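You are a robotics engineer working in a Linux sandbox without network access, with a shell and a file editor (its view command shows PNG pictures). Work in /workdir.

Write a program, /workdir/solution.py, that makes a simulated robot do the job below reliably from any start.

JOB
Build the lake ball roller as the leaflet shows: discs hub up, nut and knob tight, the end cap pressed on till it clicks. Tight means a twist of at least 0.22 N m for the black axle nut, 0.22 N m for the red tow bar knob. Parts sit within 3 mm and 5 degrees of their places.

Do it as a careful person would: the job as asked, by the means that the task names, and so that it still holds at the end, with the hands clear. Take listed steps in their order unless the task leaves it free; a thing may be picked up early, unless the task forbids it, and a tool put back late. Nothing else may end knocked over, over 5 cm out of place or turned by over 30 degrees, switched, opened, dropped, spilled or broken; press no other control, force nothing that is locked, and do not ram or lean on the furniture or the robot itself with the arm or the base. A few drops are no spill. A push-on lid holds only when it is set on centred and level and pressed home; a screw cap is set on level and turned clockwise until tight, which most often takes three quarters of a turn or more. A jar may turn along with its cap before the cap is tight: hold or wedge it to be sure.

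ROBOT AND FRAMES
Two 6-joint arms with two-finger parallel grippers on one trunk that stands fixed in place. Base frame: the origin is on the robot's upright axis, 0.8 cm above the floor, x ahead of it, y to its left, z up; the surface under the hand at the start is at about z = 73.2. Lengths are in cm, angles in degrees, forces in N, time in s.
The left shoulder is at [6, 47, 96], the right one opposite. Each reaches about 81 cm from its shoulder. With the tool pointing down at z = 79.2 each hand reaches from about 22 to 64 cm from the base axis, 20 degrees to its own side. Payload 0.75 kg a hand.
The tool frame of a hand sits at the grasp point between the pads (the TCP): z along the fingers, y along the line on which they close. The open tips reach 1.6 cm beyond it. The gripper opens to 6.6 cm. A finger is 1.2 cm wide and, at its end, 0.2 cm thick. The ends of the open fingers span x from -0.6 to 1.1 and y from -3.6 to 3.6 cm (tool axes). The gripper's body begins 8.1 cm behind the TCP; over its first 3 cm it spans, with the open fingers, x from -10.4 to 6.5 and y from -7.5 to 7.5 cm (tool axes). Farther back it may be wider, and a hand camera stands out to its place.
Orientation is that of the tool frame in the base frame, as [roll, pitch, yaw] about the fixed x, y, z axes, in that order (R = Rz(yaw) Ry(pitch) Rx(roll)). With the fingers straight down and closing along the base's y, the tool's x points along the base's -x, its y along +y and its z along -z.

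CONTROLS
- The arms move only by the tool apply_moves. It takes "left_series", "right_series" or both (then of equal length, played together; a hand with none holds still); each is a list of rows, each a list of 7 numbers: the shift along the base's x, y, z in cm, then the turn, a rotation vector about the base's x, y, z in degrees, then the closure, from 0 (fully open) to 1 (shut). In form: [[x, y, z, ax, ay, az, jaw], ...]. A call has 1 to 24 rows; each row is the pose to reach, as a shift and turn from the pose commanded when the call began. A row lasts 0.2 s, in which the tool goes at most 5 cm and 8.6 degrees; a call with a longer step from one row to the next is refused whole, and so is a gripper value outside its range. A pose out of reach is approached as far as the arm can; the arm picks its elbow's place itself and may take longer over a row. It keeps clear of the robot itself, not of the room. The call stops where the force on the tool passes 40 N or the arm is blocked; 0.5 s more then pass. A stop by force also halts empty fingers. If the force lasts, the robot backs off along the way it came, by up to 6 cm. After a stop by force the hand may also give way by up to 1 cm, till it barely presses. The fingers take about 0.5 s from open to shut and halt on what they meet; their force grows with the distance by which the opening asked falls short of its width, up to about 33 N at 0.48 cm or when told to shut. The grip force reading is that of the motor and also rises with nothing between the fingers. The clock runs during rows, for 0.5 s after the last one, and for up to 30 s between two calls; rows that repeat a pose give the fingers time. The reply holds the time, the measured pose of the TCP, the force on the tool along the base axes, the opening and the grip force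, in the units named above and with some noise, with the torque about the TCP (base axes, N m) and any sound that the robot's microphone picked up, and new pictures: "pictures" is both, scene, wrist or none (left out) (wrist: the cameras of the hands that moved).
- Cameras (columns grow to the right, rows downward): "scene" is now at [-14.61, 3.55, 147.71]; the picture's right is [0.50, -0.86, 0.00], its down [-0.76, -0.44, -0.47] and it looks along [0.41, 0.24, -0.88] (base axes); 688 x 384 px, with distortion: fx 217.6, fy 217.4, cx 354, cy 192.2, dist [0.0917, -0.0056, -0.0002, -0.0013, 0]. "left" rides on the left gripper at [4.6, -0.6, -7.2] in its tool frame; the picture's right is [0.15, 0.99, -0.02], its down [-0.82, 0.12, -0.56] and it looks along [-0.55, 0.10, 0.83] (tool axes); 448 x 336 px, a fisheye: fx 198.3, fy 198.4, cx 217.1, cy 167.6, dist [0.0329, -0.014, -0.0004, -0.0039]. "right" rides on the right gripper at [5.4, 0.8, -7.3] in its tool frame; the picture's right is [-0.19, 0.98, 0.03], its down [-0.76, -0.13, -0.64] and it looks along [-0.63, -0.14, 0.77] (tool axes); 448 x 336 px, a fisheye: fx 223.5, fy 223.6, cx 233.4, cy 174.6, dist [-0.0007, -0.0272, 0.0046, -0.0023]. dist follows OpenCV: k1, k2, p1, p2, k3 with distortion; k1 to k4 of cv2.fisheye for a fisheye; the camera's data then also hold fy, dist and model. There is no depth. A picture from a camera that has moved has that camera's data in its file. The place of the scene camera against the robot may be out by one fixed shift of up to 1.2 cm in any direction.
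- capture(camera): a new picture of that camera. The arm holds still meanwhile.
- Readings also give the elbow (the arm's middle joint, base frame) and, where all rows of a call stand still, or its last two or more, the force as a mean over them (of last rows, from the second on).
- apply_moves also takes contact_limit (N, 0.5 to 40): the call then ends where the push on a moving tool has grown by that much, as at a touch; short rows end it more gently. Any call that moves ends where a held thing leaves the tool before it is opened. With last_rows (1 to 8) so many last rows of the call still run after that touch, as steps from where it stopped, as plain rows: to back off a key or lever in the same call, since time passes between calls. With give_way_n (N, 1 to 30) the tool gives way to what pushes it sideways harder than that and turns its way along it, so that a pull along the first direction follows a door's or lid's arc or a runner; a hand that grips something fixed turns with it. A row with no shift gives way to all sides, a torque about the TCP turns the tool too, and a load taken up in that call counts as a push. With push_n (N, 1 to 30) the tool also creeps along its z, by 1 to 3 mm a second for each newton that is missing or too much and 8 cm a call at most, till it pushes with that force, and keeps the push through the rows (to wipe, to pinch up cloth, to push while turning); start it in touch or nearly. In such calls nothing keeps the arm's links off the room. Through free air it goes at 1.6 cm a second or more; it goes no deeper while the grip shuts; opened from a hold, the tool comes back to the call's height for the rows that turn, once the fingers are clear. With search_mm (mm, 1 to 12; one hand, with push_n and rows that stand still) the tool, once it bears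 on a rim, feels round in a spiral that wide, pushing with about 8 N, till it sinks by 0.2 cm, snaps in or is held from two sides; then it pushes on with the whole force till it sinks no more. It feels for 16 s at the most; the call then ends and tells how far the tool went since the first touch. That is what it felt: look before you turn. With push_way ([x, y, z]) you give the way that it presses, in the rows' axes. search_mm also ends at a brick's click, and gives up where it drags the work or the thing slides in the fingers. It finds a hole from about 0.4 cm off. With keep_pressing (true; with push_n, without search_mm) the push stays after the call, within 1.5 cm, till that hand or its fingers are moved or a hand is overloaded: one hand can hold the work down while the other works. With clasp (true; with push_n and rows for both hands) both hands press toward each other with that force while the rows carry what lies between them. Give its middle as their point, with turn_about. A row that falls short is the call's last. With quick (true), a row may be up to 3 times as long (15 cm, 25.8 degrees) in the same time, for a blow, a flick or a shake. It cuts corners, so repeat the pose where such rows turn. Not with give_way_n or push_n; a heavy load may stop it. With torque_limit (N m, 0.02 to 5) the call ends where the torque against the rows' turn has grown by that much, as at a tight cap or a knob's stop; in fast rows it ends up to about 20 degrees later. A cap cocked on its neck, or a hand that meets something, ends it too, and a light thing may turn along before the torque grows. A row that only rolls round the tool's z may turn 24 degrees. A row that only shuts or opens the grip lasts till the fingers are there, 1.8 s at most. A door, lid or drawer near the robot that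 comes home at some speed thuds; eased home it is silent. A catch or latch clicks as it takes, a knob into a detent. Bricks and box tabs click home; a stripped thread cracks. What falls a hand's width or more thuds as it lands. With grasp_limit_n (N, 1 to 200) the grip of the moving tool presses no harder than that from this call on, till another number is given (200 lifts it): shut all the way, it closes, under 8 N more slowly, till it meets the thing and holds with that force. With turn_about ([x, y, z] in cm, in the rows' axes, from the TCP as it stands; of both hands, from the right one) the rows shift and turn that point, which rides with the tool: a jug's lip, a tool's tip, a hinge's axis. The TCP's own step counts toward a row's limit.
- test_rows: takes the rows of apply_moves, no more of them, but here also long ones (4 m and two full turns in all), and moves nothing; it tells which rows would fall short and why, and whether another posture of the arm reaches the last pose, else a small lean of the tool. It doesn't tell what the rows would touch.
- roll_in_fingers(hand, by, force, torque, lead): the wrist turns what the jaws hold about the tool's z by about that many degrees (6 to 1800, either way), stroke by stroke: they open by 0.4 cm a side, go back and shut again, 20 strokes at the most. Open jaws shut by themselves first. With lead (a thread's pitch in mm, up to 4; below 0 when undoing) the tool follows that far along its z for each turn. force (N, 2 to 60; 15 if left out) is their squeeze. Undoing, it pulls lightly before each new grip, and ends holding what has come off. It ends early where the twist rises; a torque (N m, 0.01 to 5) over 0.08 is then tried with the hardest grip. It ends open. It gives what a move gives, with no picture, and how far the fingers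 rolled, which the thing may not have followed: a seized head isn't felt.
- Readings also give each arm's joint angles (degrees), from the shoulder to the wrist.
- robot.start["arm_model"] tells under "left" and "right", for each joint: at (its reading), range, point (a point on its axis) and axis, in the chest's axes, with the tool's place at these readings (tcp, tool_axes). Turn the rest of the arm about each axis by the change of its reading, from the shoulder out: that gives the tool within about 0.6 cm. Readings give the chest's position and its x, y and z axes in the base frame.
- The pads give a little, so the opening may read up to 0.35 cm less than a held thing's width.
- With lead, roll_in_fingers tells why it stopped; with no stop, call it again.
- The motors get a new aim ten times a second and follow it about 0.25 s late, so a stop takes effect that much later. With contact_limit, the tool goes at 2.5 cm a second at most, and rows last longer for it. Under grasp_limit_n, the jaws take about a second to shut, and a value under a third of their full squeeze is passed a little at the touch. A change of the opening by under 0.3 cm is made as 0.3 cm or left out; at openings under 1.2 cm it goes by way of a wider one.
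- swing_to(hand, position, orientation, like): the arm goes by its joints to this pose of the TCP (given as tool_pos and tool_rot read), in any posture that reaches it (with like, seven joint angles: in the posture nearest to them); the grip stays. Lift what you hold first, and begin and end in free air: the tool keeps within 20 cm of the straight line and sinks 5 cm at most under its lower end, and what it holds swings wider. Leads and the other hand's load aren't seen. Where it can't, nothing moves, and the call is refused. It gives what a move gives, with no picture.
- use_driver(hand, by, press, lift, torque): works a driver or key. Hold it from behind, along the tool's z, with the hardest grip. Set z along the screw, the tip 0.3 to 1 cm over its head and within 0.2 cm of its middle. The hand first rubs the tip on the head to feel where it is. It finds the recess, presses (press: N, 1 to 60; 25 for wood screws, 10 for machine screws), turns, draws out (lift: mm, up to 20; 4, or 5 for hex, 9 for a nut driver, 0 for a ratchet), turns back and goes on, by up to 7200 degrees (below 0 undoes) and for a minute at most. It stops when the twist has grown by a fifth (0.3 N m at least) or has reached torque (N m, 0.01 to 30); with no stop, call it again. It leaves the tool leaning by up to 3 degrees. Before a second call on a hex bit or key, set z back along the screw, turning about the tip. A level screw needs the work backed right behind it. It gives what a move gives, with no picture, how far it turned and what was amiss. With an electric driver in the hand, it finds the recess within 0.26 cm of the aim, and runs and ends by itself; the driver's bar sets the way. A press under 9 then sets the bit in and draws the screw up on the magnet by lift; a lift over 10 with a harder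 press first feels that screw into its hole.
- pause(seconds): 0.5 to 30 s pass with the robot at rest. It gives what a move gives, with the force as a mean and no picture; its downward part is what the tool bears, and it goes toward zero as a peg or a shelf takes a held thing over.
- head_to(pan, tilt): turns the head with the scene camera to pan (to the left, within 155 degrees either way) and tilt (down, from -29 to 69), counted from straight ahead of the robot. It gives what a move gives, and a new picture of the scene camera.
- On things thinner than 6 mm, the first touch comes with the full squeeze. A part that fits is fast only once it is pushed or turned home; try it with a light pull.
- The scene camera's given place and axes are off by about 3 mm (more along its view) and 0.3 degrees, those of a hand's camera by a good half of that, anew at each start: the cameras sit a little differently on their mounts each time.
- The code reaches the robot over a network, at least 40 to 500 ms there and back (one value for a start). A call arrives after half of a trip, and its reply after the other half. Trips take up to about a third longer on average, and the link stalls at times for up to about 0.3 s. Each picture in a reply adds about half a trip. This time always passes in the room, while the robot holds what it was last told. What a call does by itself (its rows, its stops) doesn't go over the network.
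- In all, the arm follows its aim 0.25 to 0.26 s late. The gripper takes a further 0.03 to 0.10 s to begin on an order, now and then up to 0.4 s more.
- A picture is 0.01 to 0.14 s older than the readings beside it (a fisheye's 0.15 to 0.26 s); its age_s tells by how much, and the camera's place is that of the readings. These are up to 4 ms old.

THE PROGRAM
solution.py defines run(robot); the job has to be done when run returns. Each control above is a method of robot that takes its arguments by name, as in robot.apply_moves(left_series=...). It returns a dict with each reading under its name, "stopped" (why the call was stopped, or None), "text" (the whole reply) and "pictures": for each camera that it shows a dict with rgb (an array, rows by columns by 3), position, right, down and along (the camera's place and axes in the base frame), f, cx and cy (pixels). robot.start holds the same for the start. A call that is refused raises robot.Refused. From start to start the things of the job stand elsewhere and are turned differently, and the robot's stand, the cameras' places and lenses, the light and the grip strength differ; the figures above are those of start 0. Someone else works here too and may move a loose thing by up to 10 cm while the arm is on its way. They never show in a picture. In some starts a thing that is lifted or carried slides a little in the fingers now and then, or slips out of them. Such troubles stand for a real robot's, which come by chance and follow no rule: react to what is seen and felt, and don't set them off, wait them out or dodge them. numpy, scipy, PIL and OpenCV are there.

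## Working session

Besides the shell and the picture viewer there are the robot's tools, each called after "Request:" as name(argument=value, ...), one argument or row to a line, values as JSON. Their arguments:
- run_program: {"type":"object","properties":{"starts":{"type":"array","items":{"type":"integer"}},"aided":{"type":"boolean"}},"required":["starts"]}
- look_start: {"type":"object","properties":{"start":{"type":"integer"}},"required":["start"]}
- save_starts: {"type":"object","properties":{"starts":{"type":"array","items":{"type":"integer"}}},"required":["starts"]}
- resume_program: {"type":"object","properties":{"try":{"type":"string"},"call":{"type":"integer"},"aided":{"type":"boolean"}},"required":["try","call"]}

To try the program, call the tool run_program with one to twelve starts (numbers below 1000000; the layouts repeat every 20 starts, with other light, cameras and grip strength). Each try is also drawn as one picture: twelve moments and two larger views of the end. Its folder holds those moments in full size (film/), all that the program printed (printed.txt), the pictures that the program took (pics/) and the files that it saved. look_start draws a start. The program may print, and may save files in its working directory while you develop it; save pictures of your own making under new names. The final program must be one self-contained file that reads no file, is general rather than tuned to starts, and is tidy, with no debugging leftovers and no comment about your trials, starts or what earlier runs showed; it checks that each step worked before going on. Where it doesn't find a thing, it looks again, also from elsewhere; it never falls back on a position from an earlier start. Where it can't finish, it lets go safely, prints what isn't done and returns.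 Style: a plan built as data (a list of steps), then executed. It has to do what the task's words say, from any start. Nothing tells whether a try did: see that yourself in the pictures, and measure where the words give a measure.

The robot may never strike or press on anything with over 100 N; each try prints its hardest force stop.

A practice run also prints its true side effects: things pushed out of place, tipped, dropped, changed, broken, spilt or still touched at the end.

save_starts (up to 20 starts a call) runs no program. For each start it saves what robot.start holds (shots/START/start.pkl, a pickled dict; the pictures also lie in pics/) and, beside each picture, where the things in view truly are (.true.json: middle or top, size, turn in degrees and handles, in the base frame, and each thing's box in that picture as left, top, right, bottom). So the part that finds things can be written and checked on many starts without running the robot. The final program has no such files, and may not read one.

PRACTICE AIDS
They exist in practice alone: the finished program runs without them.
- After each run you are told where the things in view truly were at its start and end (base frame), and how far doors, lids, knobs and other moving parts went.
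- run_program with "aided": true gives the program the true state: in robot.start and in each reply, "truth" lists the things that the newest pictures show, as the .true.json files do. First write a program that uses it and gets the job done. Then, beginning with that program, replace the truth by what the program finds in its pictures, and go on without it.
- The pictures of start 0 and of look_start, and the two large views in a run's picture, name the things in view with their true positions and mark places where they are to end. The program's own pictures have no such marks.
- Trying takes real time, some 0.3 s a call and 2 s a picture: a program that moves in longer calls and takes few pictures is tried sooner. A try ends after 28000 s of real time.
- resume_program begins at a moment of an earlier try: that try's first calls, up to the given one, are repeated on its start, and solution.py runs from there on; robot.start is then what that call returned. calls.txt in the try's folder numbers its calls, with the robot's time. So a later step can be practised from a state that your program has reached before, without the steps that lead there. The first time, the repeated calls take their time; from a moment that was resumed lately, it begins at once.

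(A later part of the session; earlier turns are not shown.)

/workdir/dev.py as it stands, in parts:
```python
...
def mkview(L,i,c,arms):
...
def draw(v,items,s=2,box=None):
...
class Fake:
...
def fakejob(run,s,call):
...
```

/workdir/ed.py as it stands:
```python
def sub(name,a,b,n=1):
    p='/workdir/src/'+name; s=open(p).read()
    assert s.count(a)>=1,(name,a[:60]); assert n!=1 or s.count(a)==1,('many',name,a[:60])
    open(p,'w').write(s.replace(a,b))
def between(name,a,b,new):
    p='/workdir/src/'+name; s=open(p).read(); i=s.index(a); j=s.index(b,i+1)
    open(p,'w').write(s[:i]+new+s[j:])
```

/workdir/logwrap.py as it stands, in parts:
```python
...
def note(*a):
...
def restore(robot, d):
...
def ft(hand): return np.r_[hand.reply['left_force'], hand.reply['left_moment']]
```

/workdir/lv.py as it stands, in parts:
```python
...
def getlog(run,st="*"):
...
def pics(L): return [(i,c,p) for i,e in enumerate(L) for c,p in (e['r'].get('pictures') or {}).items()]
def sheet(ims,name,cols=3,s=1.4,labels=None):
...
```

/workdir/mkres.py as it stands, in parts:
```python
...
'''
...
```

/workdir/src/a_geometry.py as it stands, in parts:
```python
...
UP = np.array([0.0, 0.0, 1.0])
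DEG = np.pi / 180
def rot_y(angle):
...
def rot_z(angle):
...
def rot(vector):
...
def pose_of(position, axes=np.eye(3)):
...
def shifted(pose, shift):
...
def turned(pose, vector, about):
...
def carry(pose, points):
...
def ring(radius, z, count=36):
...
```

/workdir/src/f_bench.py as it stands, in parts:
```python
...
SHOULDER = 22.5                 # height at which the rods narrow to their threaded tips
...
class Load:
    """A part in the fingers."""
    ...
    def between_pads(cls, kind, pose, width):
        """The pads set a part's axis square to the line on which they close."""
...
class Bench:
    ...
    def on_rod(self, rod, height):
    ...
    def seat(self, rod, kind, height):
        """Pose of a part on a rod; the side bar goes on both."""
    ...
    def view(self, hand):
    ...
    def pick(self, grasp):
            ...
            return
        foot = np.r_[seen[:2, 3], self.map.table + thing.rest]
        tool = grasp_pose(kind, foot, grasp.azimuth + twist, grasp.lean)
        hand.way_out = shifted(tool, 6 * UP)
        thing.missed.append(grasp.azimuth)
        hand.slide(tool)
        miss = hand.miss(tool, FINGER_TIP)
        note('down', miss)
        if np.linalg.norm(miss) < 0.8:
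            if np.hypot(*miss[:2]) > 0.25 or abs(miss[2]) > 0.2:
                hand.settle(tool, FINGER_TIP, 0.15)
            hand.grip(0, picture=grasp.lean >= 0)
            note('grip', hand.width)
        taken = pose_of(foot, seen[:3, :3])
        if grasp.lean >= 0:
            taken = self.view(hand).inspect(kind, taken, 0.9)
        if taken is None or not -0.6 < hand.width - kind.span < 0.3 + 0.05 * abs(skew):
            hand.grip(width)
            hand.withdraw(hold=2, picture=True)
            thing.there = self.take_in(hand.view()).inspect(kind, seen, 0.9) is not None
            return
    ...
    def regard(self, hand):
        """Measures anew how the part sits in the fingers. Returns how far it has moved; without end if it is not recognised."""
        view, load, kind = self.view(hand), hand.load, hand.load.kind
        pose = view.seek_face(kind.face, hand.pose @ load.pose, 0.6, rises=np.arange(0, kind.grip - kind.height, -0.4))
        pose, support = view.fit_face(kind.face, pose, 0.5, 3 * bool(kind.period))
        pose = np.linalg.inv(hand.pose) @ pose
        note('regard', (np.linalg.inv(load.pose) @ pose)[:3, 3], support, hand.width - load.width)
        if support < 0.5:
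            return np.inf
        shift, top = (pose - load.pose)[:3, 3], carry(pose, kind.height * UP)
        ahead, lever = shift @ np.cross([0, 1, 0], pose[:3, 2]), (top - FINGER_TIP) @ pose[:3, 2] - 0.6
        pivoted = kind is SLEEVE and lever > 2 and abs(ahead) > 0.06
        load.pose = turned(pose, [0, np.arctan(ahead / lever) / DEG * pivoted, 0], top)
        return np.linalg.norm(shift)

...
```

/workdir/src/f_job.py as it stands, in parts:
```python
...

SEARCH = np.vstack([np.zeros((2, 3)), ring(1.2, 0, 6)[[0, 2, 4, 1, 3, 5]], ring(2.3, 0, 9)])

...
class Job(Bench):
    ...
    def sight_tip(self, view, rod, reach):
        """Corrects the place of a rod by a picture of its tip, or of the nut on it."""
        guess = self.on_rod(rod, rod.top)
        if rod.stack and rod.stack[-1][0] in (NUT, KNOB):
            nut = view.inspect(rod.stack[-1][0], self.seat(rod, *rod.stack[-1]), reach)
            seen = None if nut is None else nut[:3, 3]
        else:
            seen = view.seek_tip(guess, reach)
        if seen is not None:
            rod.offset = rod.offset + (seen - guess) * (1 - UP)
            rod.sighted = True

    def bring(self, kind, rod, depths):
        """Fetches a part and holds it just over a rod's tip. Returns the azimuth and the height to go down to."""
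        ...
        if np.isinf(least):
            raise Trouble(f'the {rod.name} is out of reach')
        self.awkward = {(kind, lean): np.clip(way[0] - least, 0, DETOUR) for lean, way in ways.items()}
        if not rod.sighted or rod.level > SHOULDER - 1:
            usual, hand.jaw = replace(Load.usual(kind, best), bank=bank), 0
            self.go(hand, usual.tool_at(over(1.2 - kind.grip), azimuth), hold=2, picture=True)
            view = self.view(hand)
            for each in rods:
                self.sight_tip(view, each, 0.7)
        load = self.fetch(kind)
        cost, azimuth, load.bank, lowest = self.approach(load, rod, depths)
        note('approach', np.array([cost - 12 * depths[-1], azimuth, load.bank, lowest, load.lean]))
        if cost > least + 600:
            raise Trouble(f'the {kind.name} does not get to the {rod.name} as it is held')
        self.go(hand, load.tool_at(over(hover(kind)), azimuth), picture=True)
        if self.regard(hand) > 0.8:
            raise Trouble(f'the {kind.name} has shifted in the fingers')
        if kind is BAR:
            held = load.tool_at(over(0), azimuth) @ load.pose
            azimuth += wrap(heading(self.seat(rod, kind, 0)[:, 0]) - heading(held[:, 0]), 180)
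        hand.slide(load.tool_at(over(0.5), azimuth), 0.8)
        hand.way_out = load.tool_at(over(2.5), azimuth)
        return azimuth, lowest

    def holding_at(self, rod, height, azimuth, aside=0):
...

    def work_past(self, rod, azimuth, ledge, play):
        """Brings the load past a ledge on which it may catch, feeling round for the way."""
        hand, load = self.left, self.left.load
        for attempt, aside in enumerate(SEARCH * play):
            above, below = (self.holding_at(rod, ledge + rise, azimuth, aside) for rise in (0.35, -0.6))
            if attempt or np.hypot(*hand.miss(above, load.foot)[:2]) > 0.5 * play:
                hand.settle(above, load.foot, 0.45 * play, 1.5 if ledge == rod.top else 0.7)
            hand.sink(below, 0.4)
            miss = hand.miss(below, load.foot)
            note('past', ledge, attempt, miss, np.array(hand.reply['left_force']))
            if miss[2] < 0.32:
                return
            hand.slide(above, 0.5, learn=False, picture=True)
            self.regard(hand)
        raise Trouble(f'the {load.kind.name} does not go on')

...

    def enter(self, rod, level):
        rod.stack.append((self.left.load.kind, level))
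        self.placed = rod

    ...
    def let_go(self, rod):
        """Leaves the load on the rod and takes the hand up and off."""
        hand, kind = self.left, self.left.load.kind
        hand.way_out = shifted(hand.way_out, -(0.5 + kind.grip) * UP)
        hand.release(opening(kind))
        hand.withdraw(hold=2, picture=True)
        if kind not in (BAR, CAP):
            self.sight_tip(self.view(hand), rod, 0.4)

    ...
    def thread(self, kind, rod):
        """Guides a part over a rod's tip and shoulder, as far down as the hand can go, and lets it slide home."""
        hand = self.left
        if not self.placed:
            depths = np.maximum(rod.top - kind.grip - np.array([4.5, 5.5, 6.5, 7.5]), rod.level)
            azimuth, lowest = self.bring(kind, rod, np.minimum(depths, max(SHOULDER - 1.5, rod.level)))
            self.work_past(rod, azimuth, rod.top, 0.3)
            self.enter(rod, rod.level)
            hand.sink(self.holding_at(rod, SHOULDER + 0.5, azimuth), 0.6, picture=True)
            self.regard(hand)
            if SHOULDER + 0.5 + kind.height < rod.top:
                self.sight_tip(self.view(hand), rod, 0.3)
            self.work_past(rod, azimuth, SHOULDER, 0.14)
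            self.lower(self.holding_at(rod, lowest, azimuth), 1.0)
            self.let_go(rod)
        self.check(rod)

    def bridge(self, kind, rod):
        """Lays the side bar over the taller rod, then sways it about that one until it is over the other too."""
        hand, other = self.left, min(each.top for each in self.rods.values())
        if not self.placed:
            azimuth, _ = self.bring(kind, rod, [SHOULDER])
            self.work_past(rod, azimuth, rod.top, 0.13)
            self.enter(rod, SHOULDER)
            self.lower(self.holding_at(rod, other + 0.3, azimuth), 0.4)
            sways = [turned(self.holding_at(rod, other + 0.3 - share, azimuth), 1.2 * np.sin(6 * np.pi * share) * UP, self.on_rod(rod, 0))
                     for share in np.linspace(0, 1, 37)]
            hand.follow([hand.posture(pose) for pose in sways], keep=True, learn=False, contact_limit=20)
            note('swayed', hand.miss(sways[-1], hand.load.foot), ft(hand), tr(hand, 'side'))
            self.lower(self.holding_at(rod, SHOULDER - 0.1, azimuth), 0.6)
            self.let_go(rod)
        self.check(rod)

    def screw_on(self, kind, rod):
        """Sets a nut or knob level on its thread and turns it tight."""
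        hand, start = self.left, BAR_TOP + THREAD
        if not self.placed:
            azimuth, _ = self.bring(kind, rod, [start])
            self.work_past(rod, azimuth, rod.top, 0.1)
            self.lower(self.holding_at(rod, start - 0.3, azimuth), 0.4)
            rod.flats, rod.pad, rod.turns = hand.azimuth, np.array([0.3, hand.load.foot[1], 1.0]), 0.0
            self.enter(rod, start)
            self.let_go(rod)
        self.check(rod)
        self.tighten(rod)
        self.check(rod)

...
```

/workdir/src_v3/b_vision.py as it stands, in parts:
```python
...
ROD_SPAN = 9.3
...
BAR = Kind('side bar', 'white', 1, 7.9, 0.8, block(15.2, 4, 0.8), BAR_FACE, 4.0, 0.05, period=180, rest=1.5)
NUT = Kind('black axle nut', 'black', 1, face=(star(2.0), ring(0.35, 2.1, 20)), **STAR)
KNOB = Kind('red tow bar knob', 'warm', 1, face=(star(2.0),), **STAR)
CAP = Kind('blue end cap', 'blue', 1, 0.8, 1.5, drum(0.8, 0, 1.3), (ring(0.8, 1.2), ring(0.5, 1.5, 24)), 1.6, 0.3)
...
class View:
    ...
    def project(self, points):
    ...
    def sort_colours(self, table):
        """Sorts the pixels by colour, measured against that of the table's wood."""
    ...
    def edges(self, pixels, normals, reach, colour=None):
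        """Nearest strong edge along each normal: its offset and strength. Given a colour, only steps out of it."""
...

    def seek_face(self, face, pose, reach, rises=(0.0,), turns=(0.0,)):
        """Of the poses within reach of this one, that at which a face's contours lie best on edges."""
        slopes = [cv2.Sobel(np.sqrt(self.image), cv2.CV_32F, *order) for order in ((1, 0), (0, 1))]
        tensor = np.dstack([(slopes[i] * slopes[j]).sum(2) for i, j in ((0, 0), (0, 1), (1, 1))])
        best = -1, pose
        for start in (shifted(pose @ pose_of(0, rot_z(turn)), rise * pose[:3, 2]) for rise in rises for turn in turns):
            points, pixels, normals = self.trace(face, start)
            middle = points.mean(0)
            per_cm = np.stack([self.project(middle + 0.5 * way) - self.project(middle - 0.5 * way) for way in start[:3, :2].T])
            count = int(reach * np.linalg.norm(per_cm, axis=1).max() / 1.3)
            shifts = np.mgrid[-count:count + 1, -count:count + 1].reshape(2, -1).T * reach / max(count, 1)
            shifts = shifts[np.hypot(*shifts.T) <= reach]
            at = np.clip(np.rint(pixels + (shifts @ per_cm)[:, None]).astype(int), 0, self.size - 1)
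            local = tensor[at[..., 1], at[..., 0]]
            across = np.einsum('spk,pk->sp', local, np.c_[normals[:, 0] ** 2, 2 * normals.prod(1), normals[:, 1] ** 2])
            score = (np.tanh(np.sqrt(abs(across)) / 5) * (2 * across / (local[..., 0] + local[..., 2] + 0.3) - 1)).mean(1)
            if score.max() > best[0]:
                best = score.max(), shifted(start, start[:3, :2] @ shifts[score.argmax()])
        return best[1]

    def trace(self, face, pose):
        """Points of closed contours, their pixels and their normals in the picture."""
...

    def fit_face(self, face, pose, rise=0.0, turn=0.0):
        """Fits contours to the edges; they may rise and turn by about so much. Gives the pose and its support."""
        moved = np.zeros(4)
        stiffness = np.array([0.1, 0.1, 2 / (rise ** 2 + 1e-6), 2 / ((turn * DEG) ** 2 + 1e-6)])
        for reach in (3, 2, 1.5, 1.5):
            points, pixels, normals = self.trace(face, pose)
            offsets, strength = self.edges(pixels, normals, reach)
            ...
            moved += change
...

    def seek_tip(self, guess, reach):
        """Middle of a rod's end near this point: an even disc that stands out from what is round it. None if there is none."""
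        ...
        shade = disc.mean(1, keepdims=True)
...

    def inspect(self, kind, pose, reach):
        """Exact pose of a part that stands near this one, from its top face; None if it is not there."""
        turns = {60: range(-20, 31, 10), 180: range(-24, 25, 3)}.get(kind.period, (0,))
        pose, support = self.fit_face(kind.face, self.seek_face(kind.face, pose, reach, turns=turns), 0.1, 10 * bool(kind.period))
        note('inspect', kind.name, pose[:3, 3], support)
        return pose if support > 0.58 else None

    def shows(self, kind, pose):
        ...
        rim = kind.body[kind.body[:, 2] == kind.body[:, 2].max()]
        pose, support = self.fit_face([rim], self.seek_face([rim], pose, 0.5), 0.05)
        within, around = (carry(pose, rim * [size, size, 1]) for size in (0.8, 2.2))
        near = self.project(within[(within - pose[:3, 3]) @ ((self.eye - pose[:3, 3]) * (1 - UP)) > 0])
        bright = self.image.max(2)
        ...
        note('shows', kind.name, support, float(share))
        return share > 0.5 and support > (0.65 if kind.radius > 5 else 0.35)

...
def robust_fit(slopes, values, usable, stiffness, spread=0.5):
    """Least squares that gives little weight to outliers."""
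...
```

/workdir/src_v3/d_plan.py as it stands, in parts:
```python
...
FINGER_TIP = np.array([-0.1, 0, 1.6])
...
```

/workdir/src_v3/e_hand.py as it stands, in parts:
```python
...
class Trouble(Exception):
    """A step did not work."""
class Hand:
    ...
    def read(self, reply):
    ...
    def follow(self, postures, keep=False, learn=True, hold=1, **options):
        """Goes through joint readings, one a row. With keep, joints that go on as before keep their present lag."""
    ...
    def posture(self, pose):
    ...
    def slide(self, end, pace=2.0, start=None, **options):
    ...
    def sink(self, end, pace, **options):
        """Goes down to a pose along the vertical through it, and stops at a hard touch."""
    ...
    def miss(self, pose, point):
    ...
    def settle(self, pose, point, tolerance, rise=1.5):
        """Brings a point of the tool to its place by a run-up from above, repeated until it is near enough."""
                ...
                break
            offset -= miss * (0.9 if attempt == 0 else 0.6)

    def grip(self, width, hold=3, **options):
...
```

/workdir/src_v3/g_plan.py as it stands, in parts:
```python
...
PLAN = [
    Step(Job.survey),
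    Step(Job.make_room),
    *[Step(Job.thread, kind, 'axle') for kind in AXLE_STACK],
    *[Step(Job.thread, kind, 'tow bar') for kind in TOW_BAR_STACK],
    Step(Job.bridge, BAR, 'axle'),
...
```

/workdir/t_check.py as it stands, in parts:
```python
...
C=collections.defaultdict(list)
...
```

```bash
cd /workdir && grep '=====' runs/025_start82/notes.txt | tail -10 | tr '\n' ';'; cat > exp_w.py <<'EOF'
def trials(job, kind, rod, ledge, azimuth, variants, n, spread):
    hand, load = job.left, job.left.load
    rng = np.random.default_rng(1)
    res = {v: [] for v in variants}
    for i in range(n):
        off = np.r_[rng.normal(0, spread, 2), 0]
        for v in variants:
            r, turns, rows = v
            above = job.holding_at(rod, ledge + 0.35, azimuth, off)
            hand.settle(above, load.foot, 0.1, 0.7)
            ph = rng.uniform(0, 360)
            poses = [job.holding_at(rod, ledge + 0.2 - 0.6 * s, azimuth, off + r * min(1, 4 * s, 6 * (1 - s)) * rot_z(ph + 360 * turns * s)[:, 0]) for s in np.linspace(0, 1, rows)]
            poses += [job.holding_at(rod, ledge - d, azimuth, off) for d in (0.55, 0.68, 0.75)]
            hand.follow([hand.posture(p) for p in poses], keep=True, learn=False, contact_limit=20)
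            m = hand.miss(poses[-1], load.foot)
            res[v].append(m[2]); note('trial', v, off, m, ft(hand))
            hand.slide(above, 0.5, learn=False, picture=True); job.regard(hand)
    for v in variants: print(kind.name, v, ' '.join('%.0f' % (100 * x) for x in res[v]))
def after(job):
    step = PLAN[job.done]; kind, rod, hand = step.kind, job.rods[step.rod], job.left
    if kind is NUT:
        azimuth, _ = job.bring(kind, rod, [24.05])
        trials(job, kind, rod, rod.top, azimuth, [(0, 1, 5), (0.1, 3, 20), (0.17, 3, 20), (0.17, 2, 20)], 14, 0.06)
    else:
        azimuth, _ = job.bring(kind, rod, [15])
        job.work_past(rod, azimuth, rod.top, 0.3)
        hand.sink(job.holding_at(rod, SHOULDER + 0.5, azimuth), 0.6, picture=True); job.regard(hand)
        trials(job, kind, rod, SHOULDER, azimuth, [(0, 1, 5), (0.12, 3, 20), (0.2, 3, 20), (0.3, 3, 20)], 14, 0.06)
EOF
python3 mkres.py 25 82 502 - exp_w.py
```

```text
229 ===== thread white bush (axle);258 ===== thread grey sleeve (tow bar);286 ===== thread yellow bobbin (tow bar);317 ===== thread grey sleeve (tow bar);345 ===== bridge side bar (axle);366 ===== screw on red tow bar knob (tow bar);502 ===== screw on black axle nut (axle);602 ===== press on blue end cap (axle);625 ===== stand clear;627 ===== end;
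```

Request:
resume_program(
  try="025_start82",
  call=502,
)

```text
start 82: the program ran to its end; ended at 2429 s after 230 calls; force stops 0; side effects: lr nut is still touched; picture: runs/026_start82/film.png
truly, at the start (base frame, cm): white bush middle [45.3, 0.3, 74.7], turned 167.0 degrees; orange disc middle [29.6, 38.1, 74.9], turned -175.0 degrees; black spacer middle [52.7, -14.6, 75.4], turned -157.0 degrees; green disc middle [45.6, 55.9, 74.9], turned -26.0 degrees; black spacer middle [46.5, -8.5, 75.4], turned 117.0 degrees; green disc middle [52.9, 12.2, 74.9], turned 180.0 degrees; black spacer middle [56.2, -0.4, 75.4], turned 118.0 degrees; green disc middle [27.7, 62.3, 74.9], turned -47.0 degrees; black spacer middle [31.1, 25.6, 75.4], turned 61.0 degrees; orange disc middle [47.8, 40.1, 74.9], turned -29.0 degrees; white bush middle [33.1, 12.9, 74.7], turned -27.0 degrees; grey sleeve middle [33.3, -13.8, 79.9], turned -70.0 degrees; yellow rope bobbin middle [35.9, -31.6, 75.3], turned 179.0 degrees; grey sleeve middle [33.1, -18.4, 79.9], turned 95.0 degrees; side bar middle [27.3, 16.3, 76.1], turned 111.0 degrees; black axle nut middle [23.3, 0.4, 75.1], turned 156.0 degrees
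truly, at the end (base frame, cm): orange disc middle [43.3, 24.3, 94.3], turned -9.0 degrees; green disc middle [43.4, 24.2, 85.6], turned -105.0 degrees; green disc middle [43.3, 24.2, 81.3], turned 47.0 degrees; green disc middle [43.3, 24.3, 89.9], turned -166.0 degrees; orange disc middle [43.3, 24.3, 76.9], turned -76.0 degrees; grey sleeve middle [43.5, 15.0, 79.7], turned 60.0 degrees; yellow rope bobbin middle [43.4, 15.0, 85.7], turned -20.0 degrees; grey sleeve middle [43.5, 15.1, 91.7], turned 167.0 degrees; side bar middle [43.4, 19.6, 97.0], turned -90.0 degrees; black axle nut middle [43.2, 24.4, 102.4], turned 0.0 degrees; red tow bar knob middle [43.4, 15.1, 98.4], turned 38.0 degrees; blue end cap middle [32.4, 22.1, 74.9], turned -160.0 degrees; bar rest middle [25.8, 16.5, 74.9], turned -80.0 degrees; leaflet middle [71.2, 50.2, 87.4], turned -92.0 degrees
black axle nut (0, 1, 5) 56 55 -3 7 -16 57 -16 51 -11 -34 -18 -2 -1 -20
black axle nut (0.1, 3, 20) 57 53 -22 -31 57 -8 -17 -19 54 -12 -4 52 56 58
black axle nut (0.17, 3, 20) 59 59 -18 -20 54 -14 -19 -21 -15 55 57 -12 -6 59
black axle nut (0.17, 2, 20) -19 -11 -14 -32 57 -16 -20 54 57 -22 -11 -29 54 -25
```

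```bash
cd /workdir && export OMP_NUM_THREADS=1 && cat > t_tip2.py <<'EOF'
import dev
from dev import *
last=[]; dev.note=lambda *a: last.append(a)
ims=[]
for d in sorted(g for r in sys.argv[1:] for g in glob.glob(f'runs/0{r}_*')):
    run,s=int(d[5:8]),int(d.split('start')[1]); L=None; o=[]
    for l in open(d+'/notes.txt'):
        if '===== screw' in l:
            c=int(l.split()[0]); L=L or getlog(run,s)
            job=restore(Fake(L[0]['r']),pickle.load(open(f'{d}/state_{c:03d}.pkl','rb'))); rod=job.rods['axle' if 'nut' in l else 'tow bar']
            i=[i for i,_,_ in pics(L) if i>c][0]; v=mkview(L,i,'left',{'left':job.left.arm}); v.sort_colours(job.map.table)
            for reach in (.7,.28):
                p=v.seek_tip(job.on_rod(rod,rod.top),reach); o.append(f'{last[-1][1][:2]}{last[-1][2]:.2f}')
            p=job.on_rod(rod,rod.top)+last[-1][1]; u=np.int32(v.project(p)*4); ims.append(draw(v,[(p+ring(.3,0,12),(255,0,0))],4)[u[1]-70:u[1]+70,u[0]-70:u[0]+70])
    if o and (o[0]!=o[1] or o[-1]!=o[-2]): print(run,s,*o)
sheet(ims,'a',10,1)
EOF
rm -f view/a.png; python3 t_tip2.py 23 25
```

```text
25 90 [ 0.08 -0.02]0.77 [ 0.08 -0.02]0.77 [-0.04  0.48]0.65 [ 0.1  -0.04]0.65
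```

View /workdir/view/a.png

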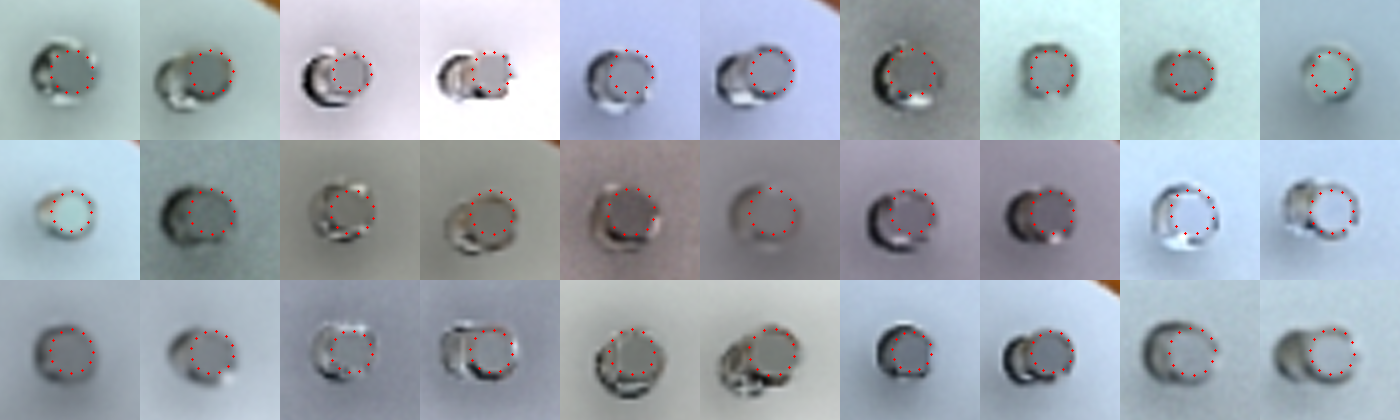

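```bash
cd /workdir && export OMP_NUM_THREADS=1 && cat > tmp_a.py <<'EOF'
from ed import *
# vision: general start poses and a pitch in the fit
sub('b_vision.py','''    def seek_face(self, face, pose, reach, rises=(0.0,), turns=(0.0,)):
        """Of the poses within reach of this one, that at which a face's contours lie best on edges."""''','''    def seek_face(self, face, starts, reach):
        """Of the poses within reach of these, that at which a face's contours lie best on edges."""''')
sub('b_vision.py','''        best = -1, pose
        for start in (shifted(pose @ pose_of(0, rot_z(turn)), rise * pose[:3, 2]) for rise in rises for turn in turns):
''','''        best = -1, starts[0]
        for start in starts:
''')
between('b_vision.py','    def fit_face(','    def seek_tip','''    def fit_face(self, face, pose, rise=0.0, turn=0.0, pitch=0.0):
        """Fits contours to the edges; they may rise, turn and pitch by about so much. Gives the pose and its support."""
        moved = np.zeros(5)
        stiffness = np.r_[0.1, 0.1, 2 / (np.array([rise, pitch * DEG, turn * DEG]) ** 2 + 1e-9)]
        for reach in (3, 2, 1.5, 1.5):
            points, pixels, normals = self.trace(face, pose)
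            offsets, strength = self.edges(pixels, normals, reach)
            moves = [*pose[:3, :3].T, *np.cross(pose[:3, 1:3].T[:, None], points - pose[:3, 3])]
            slopes = np.stack([((self.project(points + 1e-3 * m) - pixels) * normals).sum(1) * 1e3 for m in moves], 1)
            change = robust_fit(slopes, offsets + slopes @ moved, strength > 4, stiffness) - moved
            moved += change
            pose = pose @ pose_of(change[:3], rot([0, *change[3:] / DEG]))
        return pose, np.mean((strength > 4) & (abs(slopes @ change - offsets) < 0.9))

''')
sub('b_vision.py','''        pose, support = self.fit_face(kind.face, self.seek_face(kind.face, pose, reach, turns=turns), 0.1, 10 * bool(kind.period))
''','''        pose = self.seek_face(kind.face, [pose @ pose_of(0, rot_z(turn)) for turn in turns], reach)
        pose, support = self.fit_face(kind.face, pose, 0.1, 10 * bool(kind.period))
''')
sub('b_vision.py',"self.seek_face([rim], pose, 0.5)","self.seek_face([rim], [pose], 0.5)")
sub('b_vision.py',"return share > 0.5 and support > (0.65 if kind.radius > 5 else 0.35)","return share > 0.5 and (support > 0.65 or kind.radius < 5)")
sub('f_bench.py','''        pose = view.seek_face(kind.face, hand.pose @ load.pose, 0.6, rises=np.arange(0, kind.grip - kind.height, -0.4))
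        pose, support = view.fit_face(kind.face, pose, 0.5, 3 * bool(kind.period))
''','''        starts = [hand.pose @ load.pose @ pose_of(rise * UP, rot_y(pitch)) for rise in np.arange(0, kind.grip - kind.height, -0.4)
                  for pitch in (range(-15, 16, 3) if kind is BAR else [0])]
        pose, support = view.fit_face(kind.face, view.seek_face(kind.face, starts, 0.6), 0.5, 3 * bool(kind.period), 5 * (kind is BAR))
''')
# no pushing into the table
sub('e_hand.py',"            offset -= miss * (0.9 if attempt == 0 else 0.6)\n","            offset = np.clip(offset - miss * (0.9 if attempt == 0 else 0.6), [-0.8, -0.8, -0.4], 0.8)\n")
sub('f_bench.py','''        if np.linalg.norm(miss) < 0.8:
            if np.hypot(*miss[:2]) > 0.25 or abs(miss[2]) > 0.2:
                hand.settle(tool, FINGER_TIP, 0.15)
''','''        if np.linalg.norm(miss) < 0.8:
            resting = np.clip(miss[2], 0, max(0.4 - thing.rest - kind.grip, 0))     # the tips may be on the table
            if np.hypot(*miss[:2]) > 0.25 or abs(miss[2] - resting) > 0.2:
                hand.settle(shifted(tool, resting * UP), FINGER_TIP, 0.15)
''')
sub('f_job.py',"SEARCH = np.vstack([np.zeros((2, 3)), ring(1.2, 0, 6)[[0, 2, 4, 1, 3, 5]], ring(2.3, 0, 9)])","SEARCH = np.vstack([np.zeros((3, 3)), ring(0.8, 0, 3), -ring(0.8, 0, 3), ring(1.4, 0, 6), ring(2.3, 0, 9)])")
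sub('f_job.py',"self.sight_tip(view, each, 0.7)","self.sight_tip(view, each, 0.3 if each.stack else 0.7)")
sub('f_job.py',"self.sight_tip(self.view(hand), rod, 0.4)","self.sight_tip(self.view(hand), rod, 0.3)")
sub('f_job.py',"self.seat(rod, *rod.stack[-1]), reach)","self.seat(rod, *rod.stack[-1]), 2 * reach)")
sub('f_job.py','''        if self.regard(hand) > 0.8:
            raise Trouble(f'the {kind.name} has shifted in the fingers')
''','''        self.check_hold()
''')
between('f_job.py','    def work_past','    def enter','''    def check_hold(self):
        """Parts that are pressed on need a better hold than those that slide home."""
        kind = self.left.load.kind
        if self.regard(self.left) > (0.35 if kind in (NUT, KNOB, CAP) else 0.8):
            raise Trouble(f'the {kind.name} has shifted in the fingers')

    def held_back(self, pose, pace=0.4):
        """Goes down to a pose. Returns by how much the load stays above it; the side bar tips in the fingers instead."""
        hand, load, lean = self.left, self.left.load, self.left.load.lean
        hand.sink(pose, pace, picture=load.kind is BAR)
        if load.kind is BAR:
            self.check_hold()
        note('held', hand.miss(pose, load.foot), load.lean - lean, ft(hand)[:3])
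        return hand.miss(pose, load.foot)[2] + abs(load.lean - lean) * DEG * ROD_SPAN / 2

    def work_past(self, rod, azimuth, ledge, play):
        """Brings the load past a ledge on which it may catch, feeling round for the way."""
        hand, load = self.left, self.left.load
        for attempt, aside in enumerate(SEARCH * play):
            above, below = (self.holding_at(rod, ledge + rise, azimuth, aside) for rise in (0.35, -0.6))
            if attempt or np.hypot(*hand.miss(above, load.foot)[:2]) > 0.5 * play:
                hand.settle(above, load.foot, max(0.45 * play, 0.06), 1.5 if ledge == rod.top else 0.7)
            short = self.held_back(below)
            if 0.17 < short < 0.42:
                short = self.held_back(shifted(below, -0.3 * UP)) - 0.12 + (load.kind is BAR) * short / 2
            note('past', ledge, attempt, short)
            if short < 0.3:
                return
            hand.slide(above, 0.5, learn=False, picture=True)
            self.check_hold()
        raise Trouble(f'the {load.kind.name} does not go on')

    def lower(self, pose, pace=0.4):
        if self.held_back(pose, pace) > 0.7 and self.held_back(pose, pace) > 0.9:
            raise Trouble(f'the {self.left.load.kind.name} jams')

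''')
EOF
python3 tmp_a.py; cat > t_bar.py <<'EOF'
import dev
from dev import *
# replay regard on the bar pictures
for run,s,c,i0 in ((25,90,389,443),(25,82,345,None),(25,84,None,None),(25,71,None,None)):
    N=open(f'runs/0{run}_start{s}/notes.txt').read().split('\n'); k=[j for j,l in enumerate(N) if '= bridge' in l][0]; c=int(N[k].split()[0])
    job,L=fakejob(run,s,c); h=job.left
    g=[j for j in range(k,len(N)) if ' approach' in N[j]][0]; i0=int(N[g-1].split()[0]); foot=np.array(re.search(r'\[(.*?)\]',N[g-1])[1].split(),float)
    h.read(L[i0]['r']); taken=job.view(h).inspect(BAR,pose_of(foot,rot_z(h.azimuth)),.9); h.load=Load.between_pads(BAR,np.linalg.inv(h.pose)@taken,h.width)
    for i,_,_ in pics(L):
        if i0<=i<i0+21 and L[i]['r']['left_width']<4.2:
            h.read(L[i]['r']); l=h.load.lean; t=time.time(); job.regard(h); print('   ',i,round(l,1),round(h.load.lean,1),round(time.time()-t,2))
EOF
python3 t_bar.py
```

```text
inspect side bar [31.76 63.81 73.68] 1.0
regard [ 0.01 -0.   -0.  ] 1.0 0.0
    443 35.1 35.3 0.04
regard [-0.01 -0.01  0.  ] 0.98 0.0
    446 35.3 35.3 0.04
regard [-0.   -0.    0.05] 0.92 0.0
    462 35.3 51.8 0.05
inspect side bar [26.71 16.36 75.53] 0.88
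regard [ 0.02 -0.   -0.  ] 0.86 0.0
    352 34.7 35.1 0.05
regard [-0.01 -0.01  0.04] 0.85 0.0
    355 35.1 34.6 0.05
inspect side bar [43.86 26.26 75.69] 0.85
regard [0.03 0.01 0.03] 0.98 0.0
    373 47.9 48.6 0.04
regard [-0.   -0.04 -0.02] 0.93 0.0
    376 48.6 48.3 0.04
inspect side bar [31.19 21.17 75.26] 0.92
regard [-0.02  0.    0.01] 0.95 0.0
    367 20.1 19.8 0.04
regard [-0.   -0.03  0.02] 0.9 0.0
    371 19.8 19.5 0.04
```

```bash
cd /workdir && export OMP_NUM_THREADS=1 && cat > tmp_a.py <<'EOF'
from ed import *
sub('f_job.py',"        hand, load, lean = self.left, self.left.load, self.left.load.lean\n","        hand, load = self.left, self.left.load\n")
sub('f_job.py',"load.lean - lean, ft","(pose @ load.pose)[2, 0] / DEG, ft")
sub('f_job.py',"abs(load.lean - lean) * DEG * ROD_SPAN / 2","abs((pose @ load.pose)[2, 0]) * ROD_SPAN / 2")
sub('f_job.py'," - 0.12 + (load.kind is BAR) * short / 2"," - 0.12")
between('f_job.py',"            self.lower(self.holding_at(rod, other + 0.3","            self.lower(self.holding_at(rod, SHOULDER - 0.1",'''            for sway in (1.2, 0.6, 1.8, 1.2, 2.5):
                self.lower(self.holding_at(rod, other + 0.3, azimuth))
                poses = [turned(self.holding_at(rod, other + 0.3 - share, azimuth), sway * np.sin(6 * np.pi * share) * UP,
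                                self.on_rod(rod, 0)) for share in np.linspace(0, 1, 37)]
                hand.follow([hand.posture(pose) for pose in poses], keep=True, learn=False, contact_limit=20)
                if self.held_back(shifted(poses[-1], -0.2 * UP)) < 0.5:
                    break
''')
sub('f_job.py',"start - 0.3, azimuth), 0.4)","start - 0.3, azimuth))")
EOF
python3 tmp_a.py; cat t_check.py | head -40; python3 t_check.py 25 2>&1 | tail -14 | cut -c1-200
```

```text
import dev,collections
from dev import *
C=collections.defaultdict(list)
for run in map(int,sys.argv[1:]):
  for d in sorted(glob.glob(f'runs/{run:03d}_start*')):
    s=int(d.split('start')[1]); L=getlog(run,s); cps=sorted(int(f[-7:-4]) for f in glob.glob(d+'/state_*'))
    for k,cp in enumerate(cps):
        st=PLAN[k-1] if k else None
        if not st or not st.kind or 'left' not in (L[cp]['r'].get('pictures') or {}): continue
        job=restore(Fake(L[0]['r']),pickle.load(open(f'{d}/state_{cp:03d}.pkl','rb'))); rod=job.rods[st.rod]
        v=mkview(L,cp,'left',{'left':job.left.arm}); v.sort_colours(job.map.table); kind,level=rod.stack[-1]
        dev.note=lambda *a: C[kind.name].append((a[-2] if a[0]=='shows' else a[-1],a[-1],s,cp))
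        v.inspect(kind,job.seat(rod,kind,level),0.6) if kind is BAR else v.shows(kind,job.seat(rod,kind,level))
        nx=PLAN[k]
        if nx.kind and nx.rod==st.rod and nx.kind is not BAR:
            dev.note=lambda *a: C['NOT '+nx.kind.name].append((a[-2],a[-1],s,cp)); v.shows(nx.kind,job.seat(rod,nx.kind,rod.level))
for k,v in sorted(C.items()):
    a=np.array(v); sl=slice(-4,None) if k.startswith('NOT') else slice(0,4); print(k,len(a),'support',np.sort(a[:,0])[sl],'share',np.sort(a[:,1])[sl])
NOT grey sleeve 8 support [0.53 0.56 0.56 0.58] share [0.4  0.4  0.42 0.5 ]
NOT orange disc 16 support [0.5  0.53 0.53 0.56] share [1. 1. 1. 1.]
NOT white bush 8 support [0.58 0.64 0.72 0.75] share [0. 1. 1. 1.]
NOT yellow bobbin 8 support [0.56 0.72 0.72 0.75] share [0. 1. 1. 1.]
black axle nut 3 support [0.5  0.57 0.81] share [1. 1. 1.]
black spacer 32 support [0.61 0.72 0.78 0.78] share [1. 1. 1. 1.]
blue end cap 6 support [0.56 0.64 0.89 0.94] share [1. 1. 1. 1.]
green disc 24 support [0.81 0.83 0.83 0.86] share [1. 1. 1. 1.]
grey sleeve 16 support [0.42 0.42 0.44 0.44] share [0.29 0.34 0.51 1.  ]
orange disc 16 support [0.72 0.75 0.81 0.94] share [1. 1. 1. 1.]
red tow bar knob 7 support [0.43 0.57 0.57 0.67] share [0.86 1.   1.   1.  ]
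side bar 8 support [0.67 0.7  0.74 0.76] share [0.67 0.7  0.74 0.76]
white bush 16 support [0.58 0.67 0.72 0.78] share [1. 1. 1. 1.]
yellow bobbin 8 support [0.69 0.72 0.72 0.72] share [1. 1. 1. 1.]
```

```bash
cd /workdir && export OMP_NUM_THREADS=1 && cat > tmp_a.py <<'EOF'
from ed import *
sub('b_vision.py',"        within, around = (carry(pose, rim * [size, size, 1]) for size in (0.8, 2.2))\n","        within, around = (carry(pose, rim * size) for size in ([0.8, 0.8, 0.85], [2.2, 2.2, 1]))\n")
EOF
python3 tmp_a.py; python3 t_check.py 23 25 2>&1 | tail -19 | cut -c1-200
```

```text
NOT black spacer 77 support [0.89 0.89 0.89 0.94] share [1. 1. 1. 1.]
NOT blue end cap 12 support [0.64 0.67 0.72 0.72] share [0.56 0.56 0.59 0.86]
NOT green disc 57 support [0.61 0.64 0.64 0.67] share [1. 1. 1. 1.]
NOT grey sleeve 17 support [0.58 0.61 0.64 0.64] share [0.32 0.32 0.36 0.44]
NOT orange disc 39 support [0.58 0.58 0.58 0.64] share [1. 1. 1. 1.]
NOT white bush 19 support [0.67 0.69 0.72 0.75] share [1. 1. 1. 1.]
NOT yellow bobbin 17 support [0.61 0.72 0.72 0.75] share [0. 1. 1. 1.]
black axle nut 9 support [0.5  0.57 0.74 0.75] share [1. 1. 1. 1.]
black spacer 76 support [0.58 0.58 0.61 0.61] share [1. 1. 1. 1.]
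blue end cap 12 support [0.56 0.64 0.89 0.92] share [0.89 1.   1.   1.  ]
green disc 57 support [0.78 0.81 0.81 0.81] share [1. 1. 1. 1.]
grey sleeve 34 support [0.42 0.42 0.44 0.44] share [0.   0.   0.62 0.76]
orange disc 39 support [0.72 0.72 0.75 0.78] share [1. 1. 1. 1.]
red tow bar knob 13 support [0.43 0.57 0.57 0.67] share [0.82 0.98 1.   1.  ]
side bar 17 support [0.67 0.7  0.74 0.76] share [0.67 0.7  0.74 0.76]
white bush 38 support [0.58 0.61 0.64 0.67] share [1. 1. 1. 1.]
yellow bobbin 17 support [0.53 0.64 0.69 0.69] share [0.73 0.99 1.   1.  ]
```

```bash
cd /workdir && export OMP_NUM_THREADS=1 && cat >> t_check.py <<'EOF'
print({k:round(np.mean(np.array(v)[:,1]>.5),2) for k,v in C.items() if 'NOT' in k})
ims=[]
for sup,sh,s,cp in sorted(C['grey sleeve'],key=lambda x:x[1])[:3]+sorted(C['NOT black spacer'],key=lambda x:-x[1])[:1]:
    for run in sys.argv[1:]:
        if glob.glob(f'runs/0{run}_start{s}/state_{cp:03d}.pkl'): ims.append(getlog(run,s)[cp]['r']['pictures']['left']['rgb']); print(run,s,cp); break
sheet(ims,'a',4,1)
EOF
rm -f view/a.png; python3 t_check.py 23 25 2>&1 | tail -5 | cut -c1-300
```

```text
{'NOT orange disc': np.float64(0.21), 'NOT black spacer': np.float64(0.25), 'NOT green disc': np.float64(0.74), 'NOT white bush': np.float64(0.21), 'NOT yellow bobbin': np.float64(0.18), 'NOT grey sleeve': np.float64(0.0), 'NOT blue end cap': np.float64(0.67)}
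25 64 370
25 84 387
23 69 342
23 64 75
```

View /workdir/view/a.png

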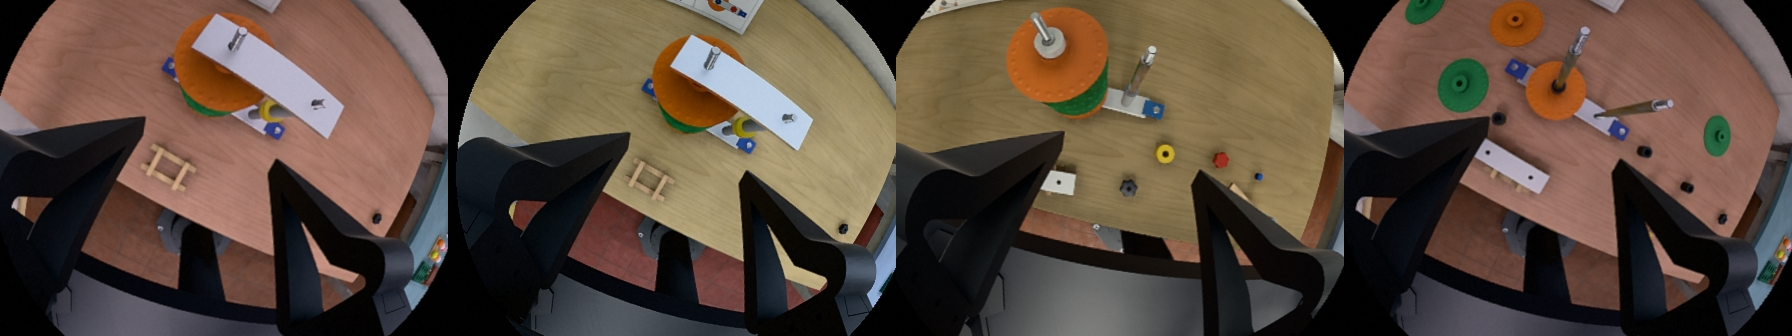

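```bash
cd /workdir && export OMP_NUM_THREADS=1 && cat > tmp_a.py <<'EOF'
from ed import *
sub('b_vision.py',"        within, around = (carry(pose, rim * size) for size in ([0.8, 0.8, 0.85], [2.2, 2.2, 1]))\n","        within, around = (carry(pose, rim * [size, size, 1]) for size in (0.8, 2.2))\n")
EOF
python3 tmp_a.py; rm -rf src_v4; cp -r src src_v4; cat > tmp_c.py <<'EOF'
from dev import *
L=getlog(23,68); ims=[L[i]['r']['pictures']['left']['rgb'][60:260,110:330] for i in (432,434,443,456)]
print([t for i in (432,434) for t in L[i]['r']['truth'] if 'knob' in t['name']][:1])
sheet(ims,'a',4,2)
EOF
rm -f view/a.png; python3 tmp_c.py
```

```text
[]
```

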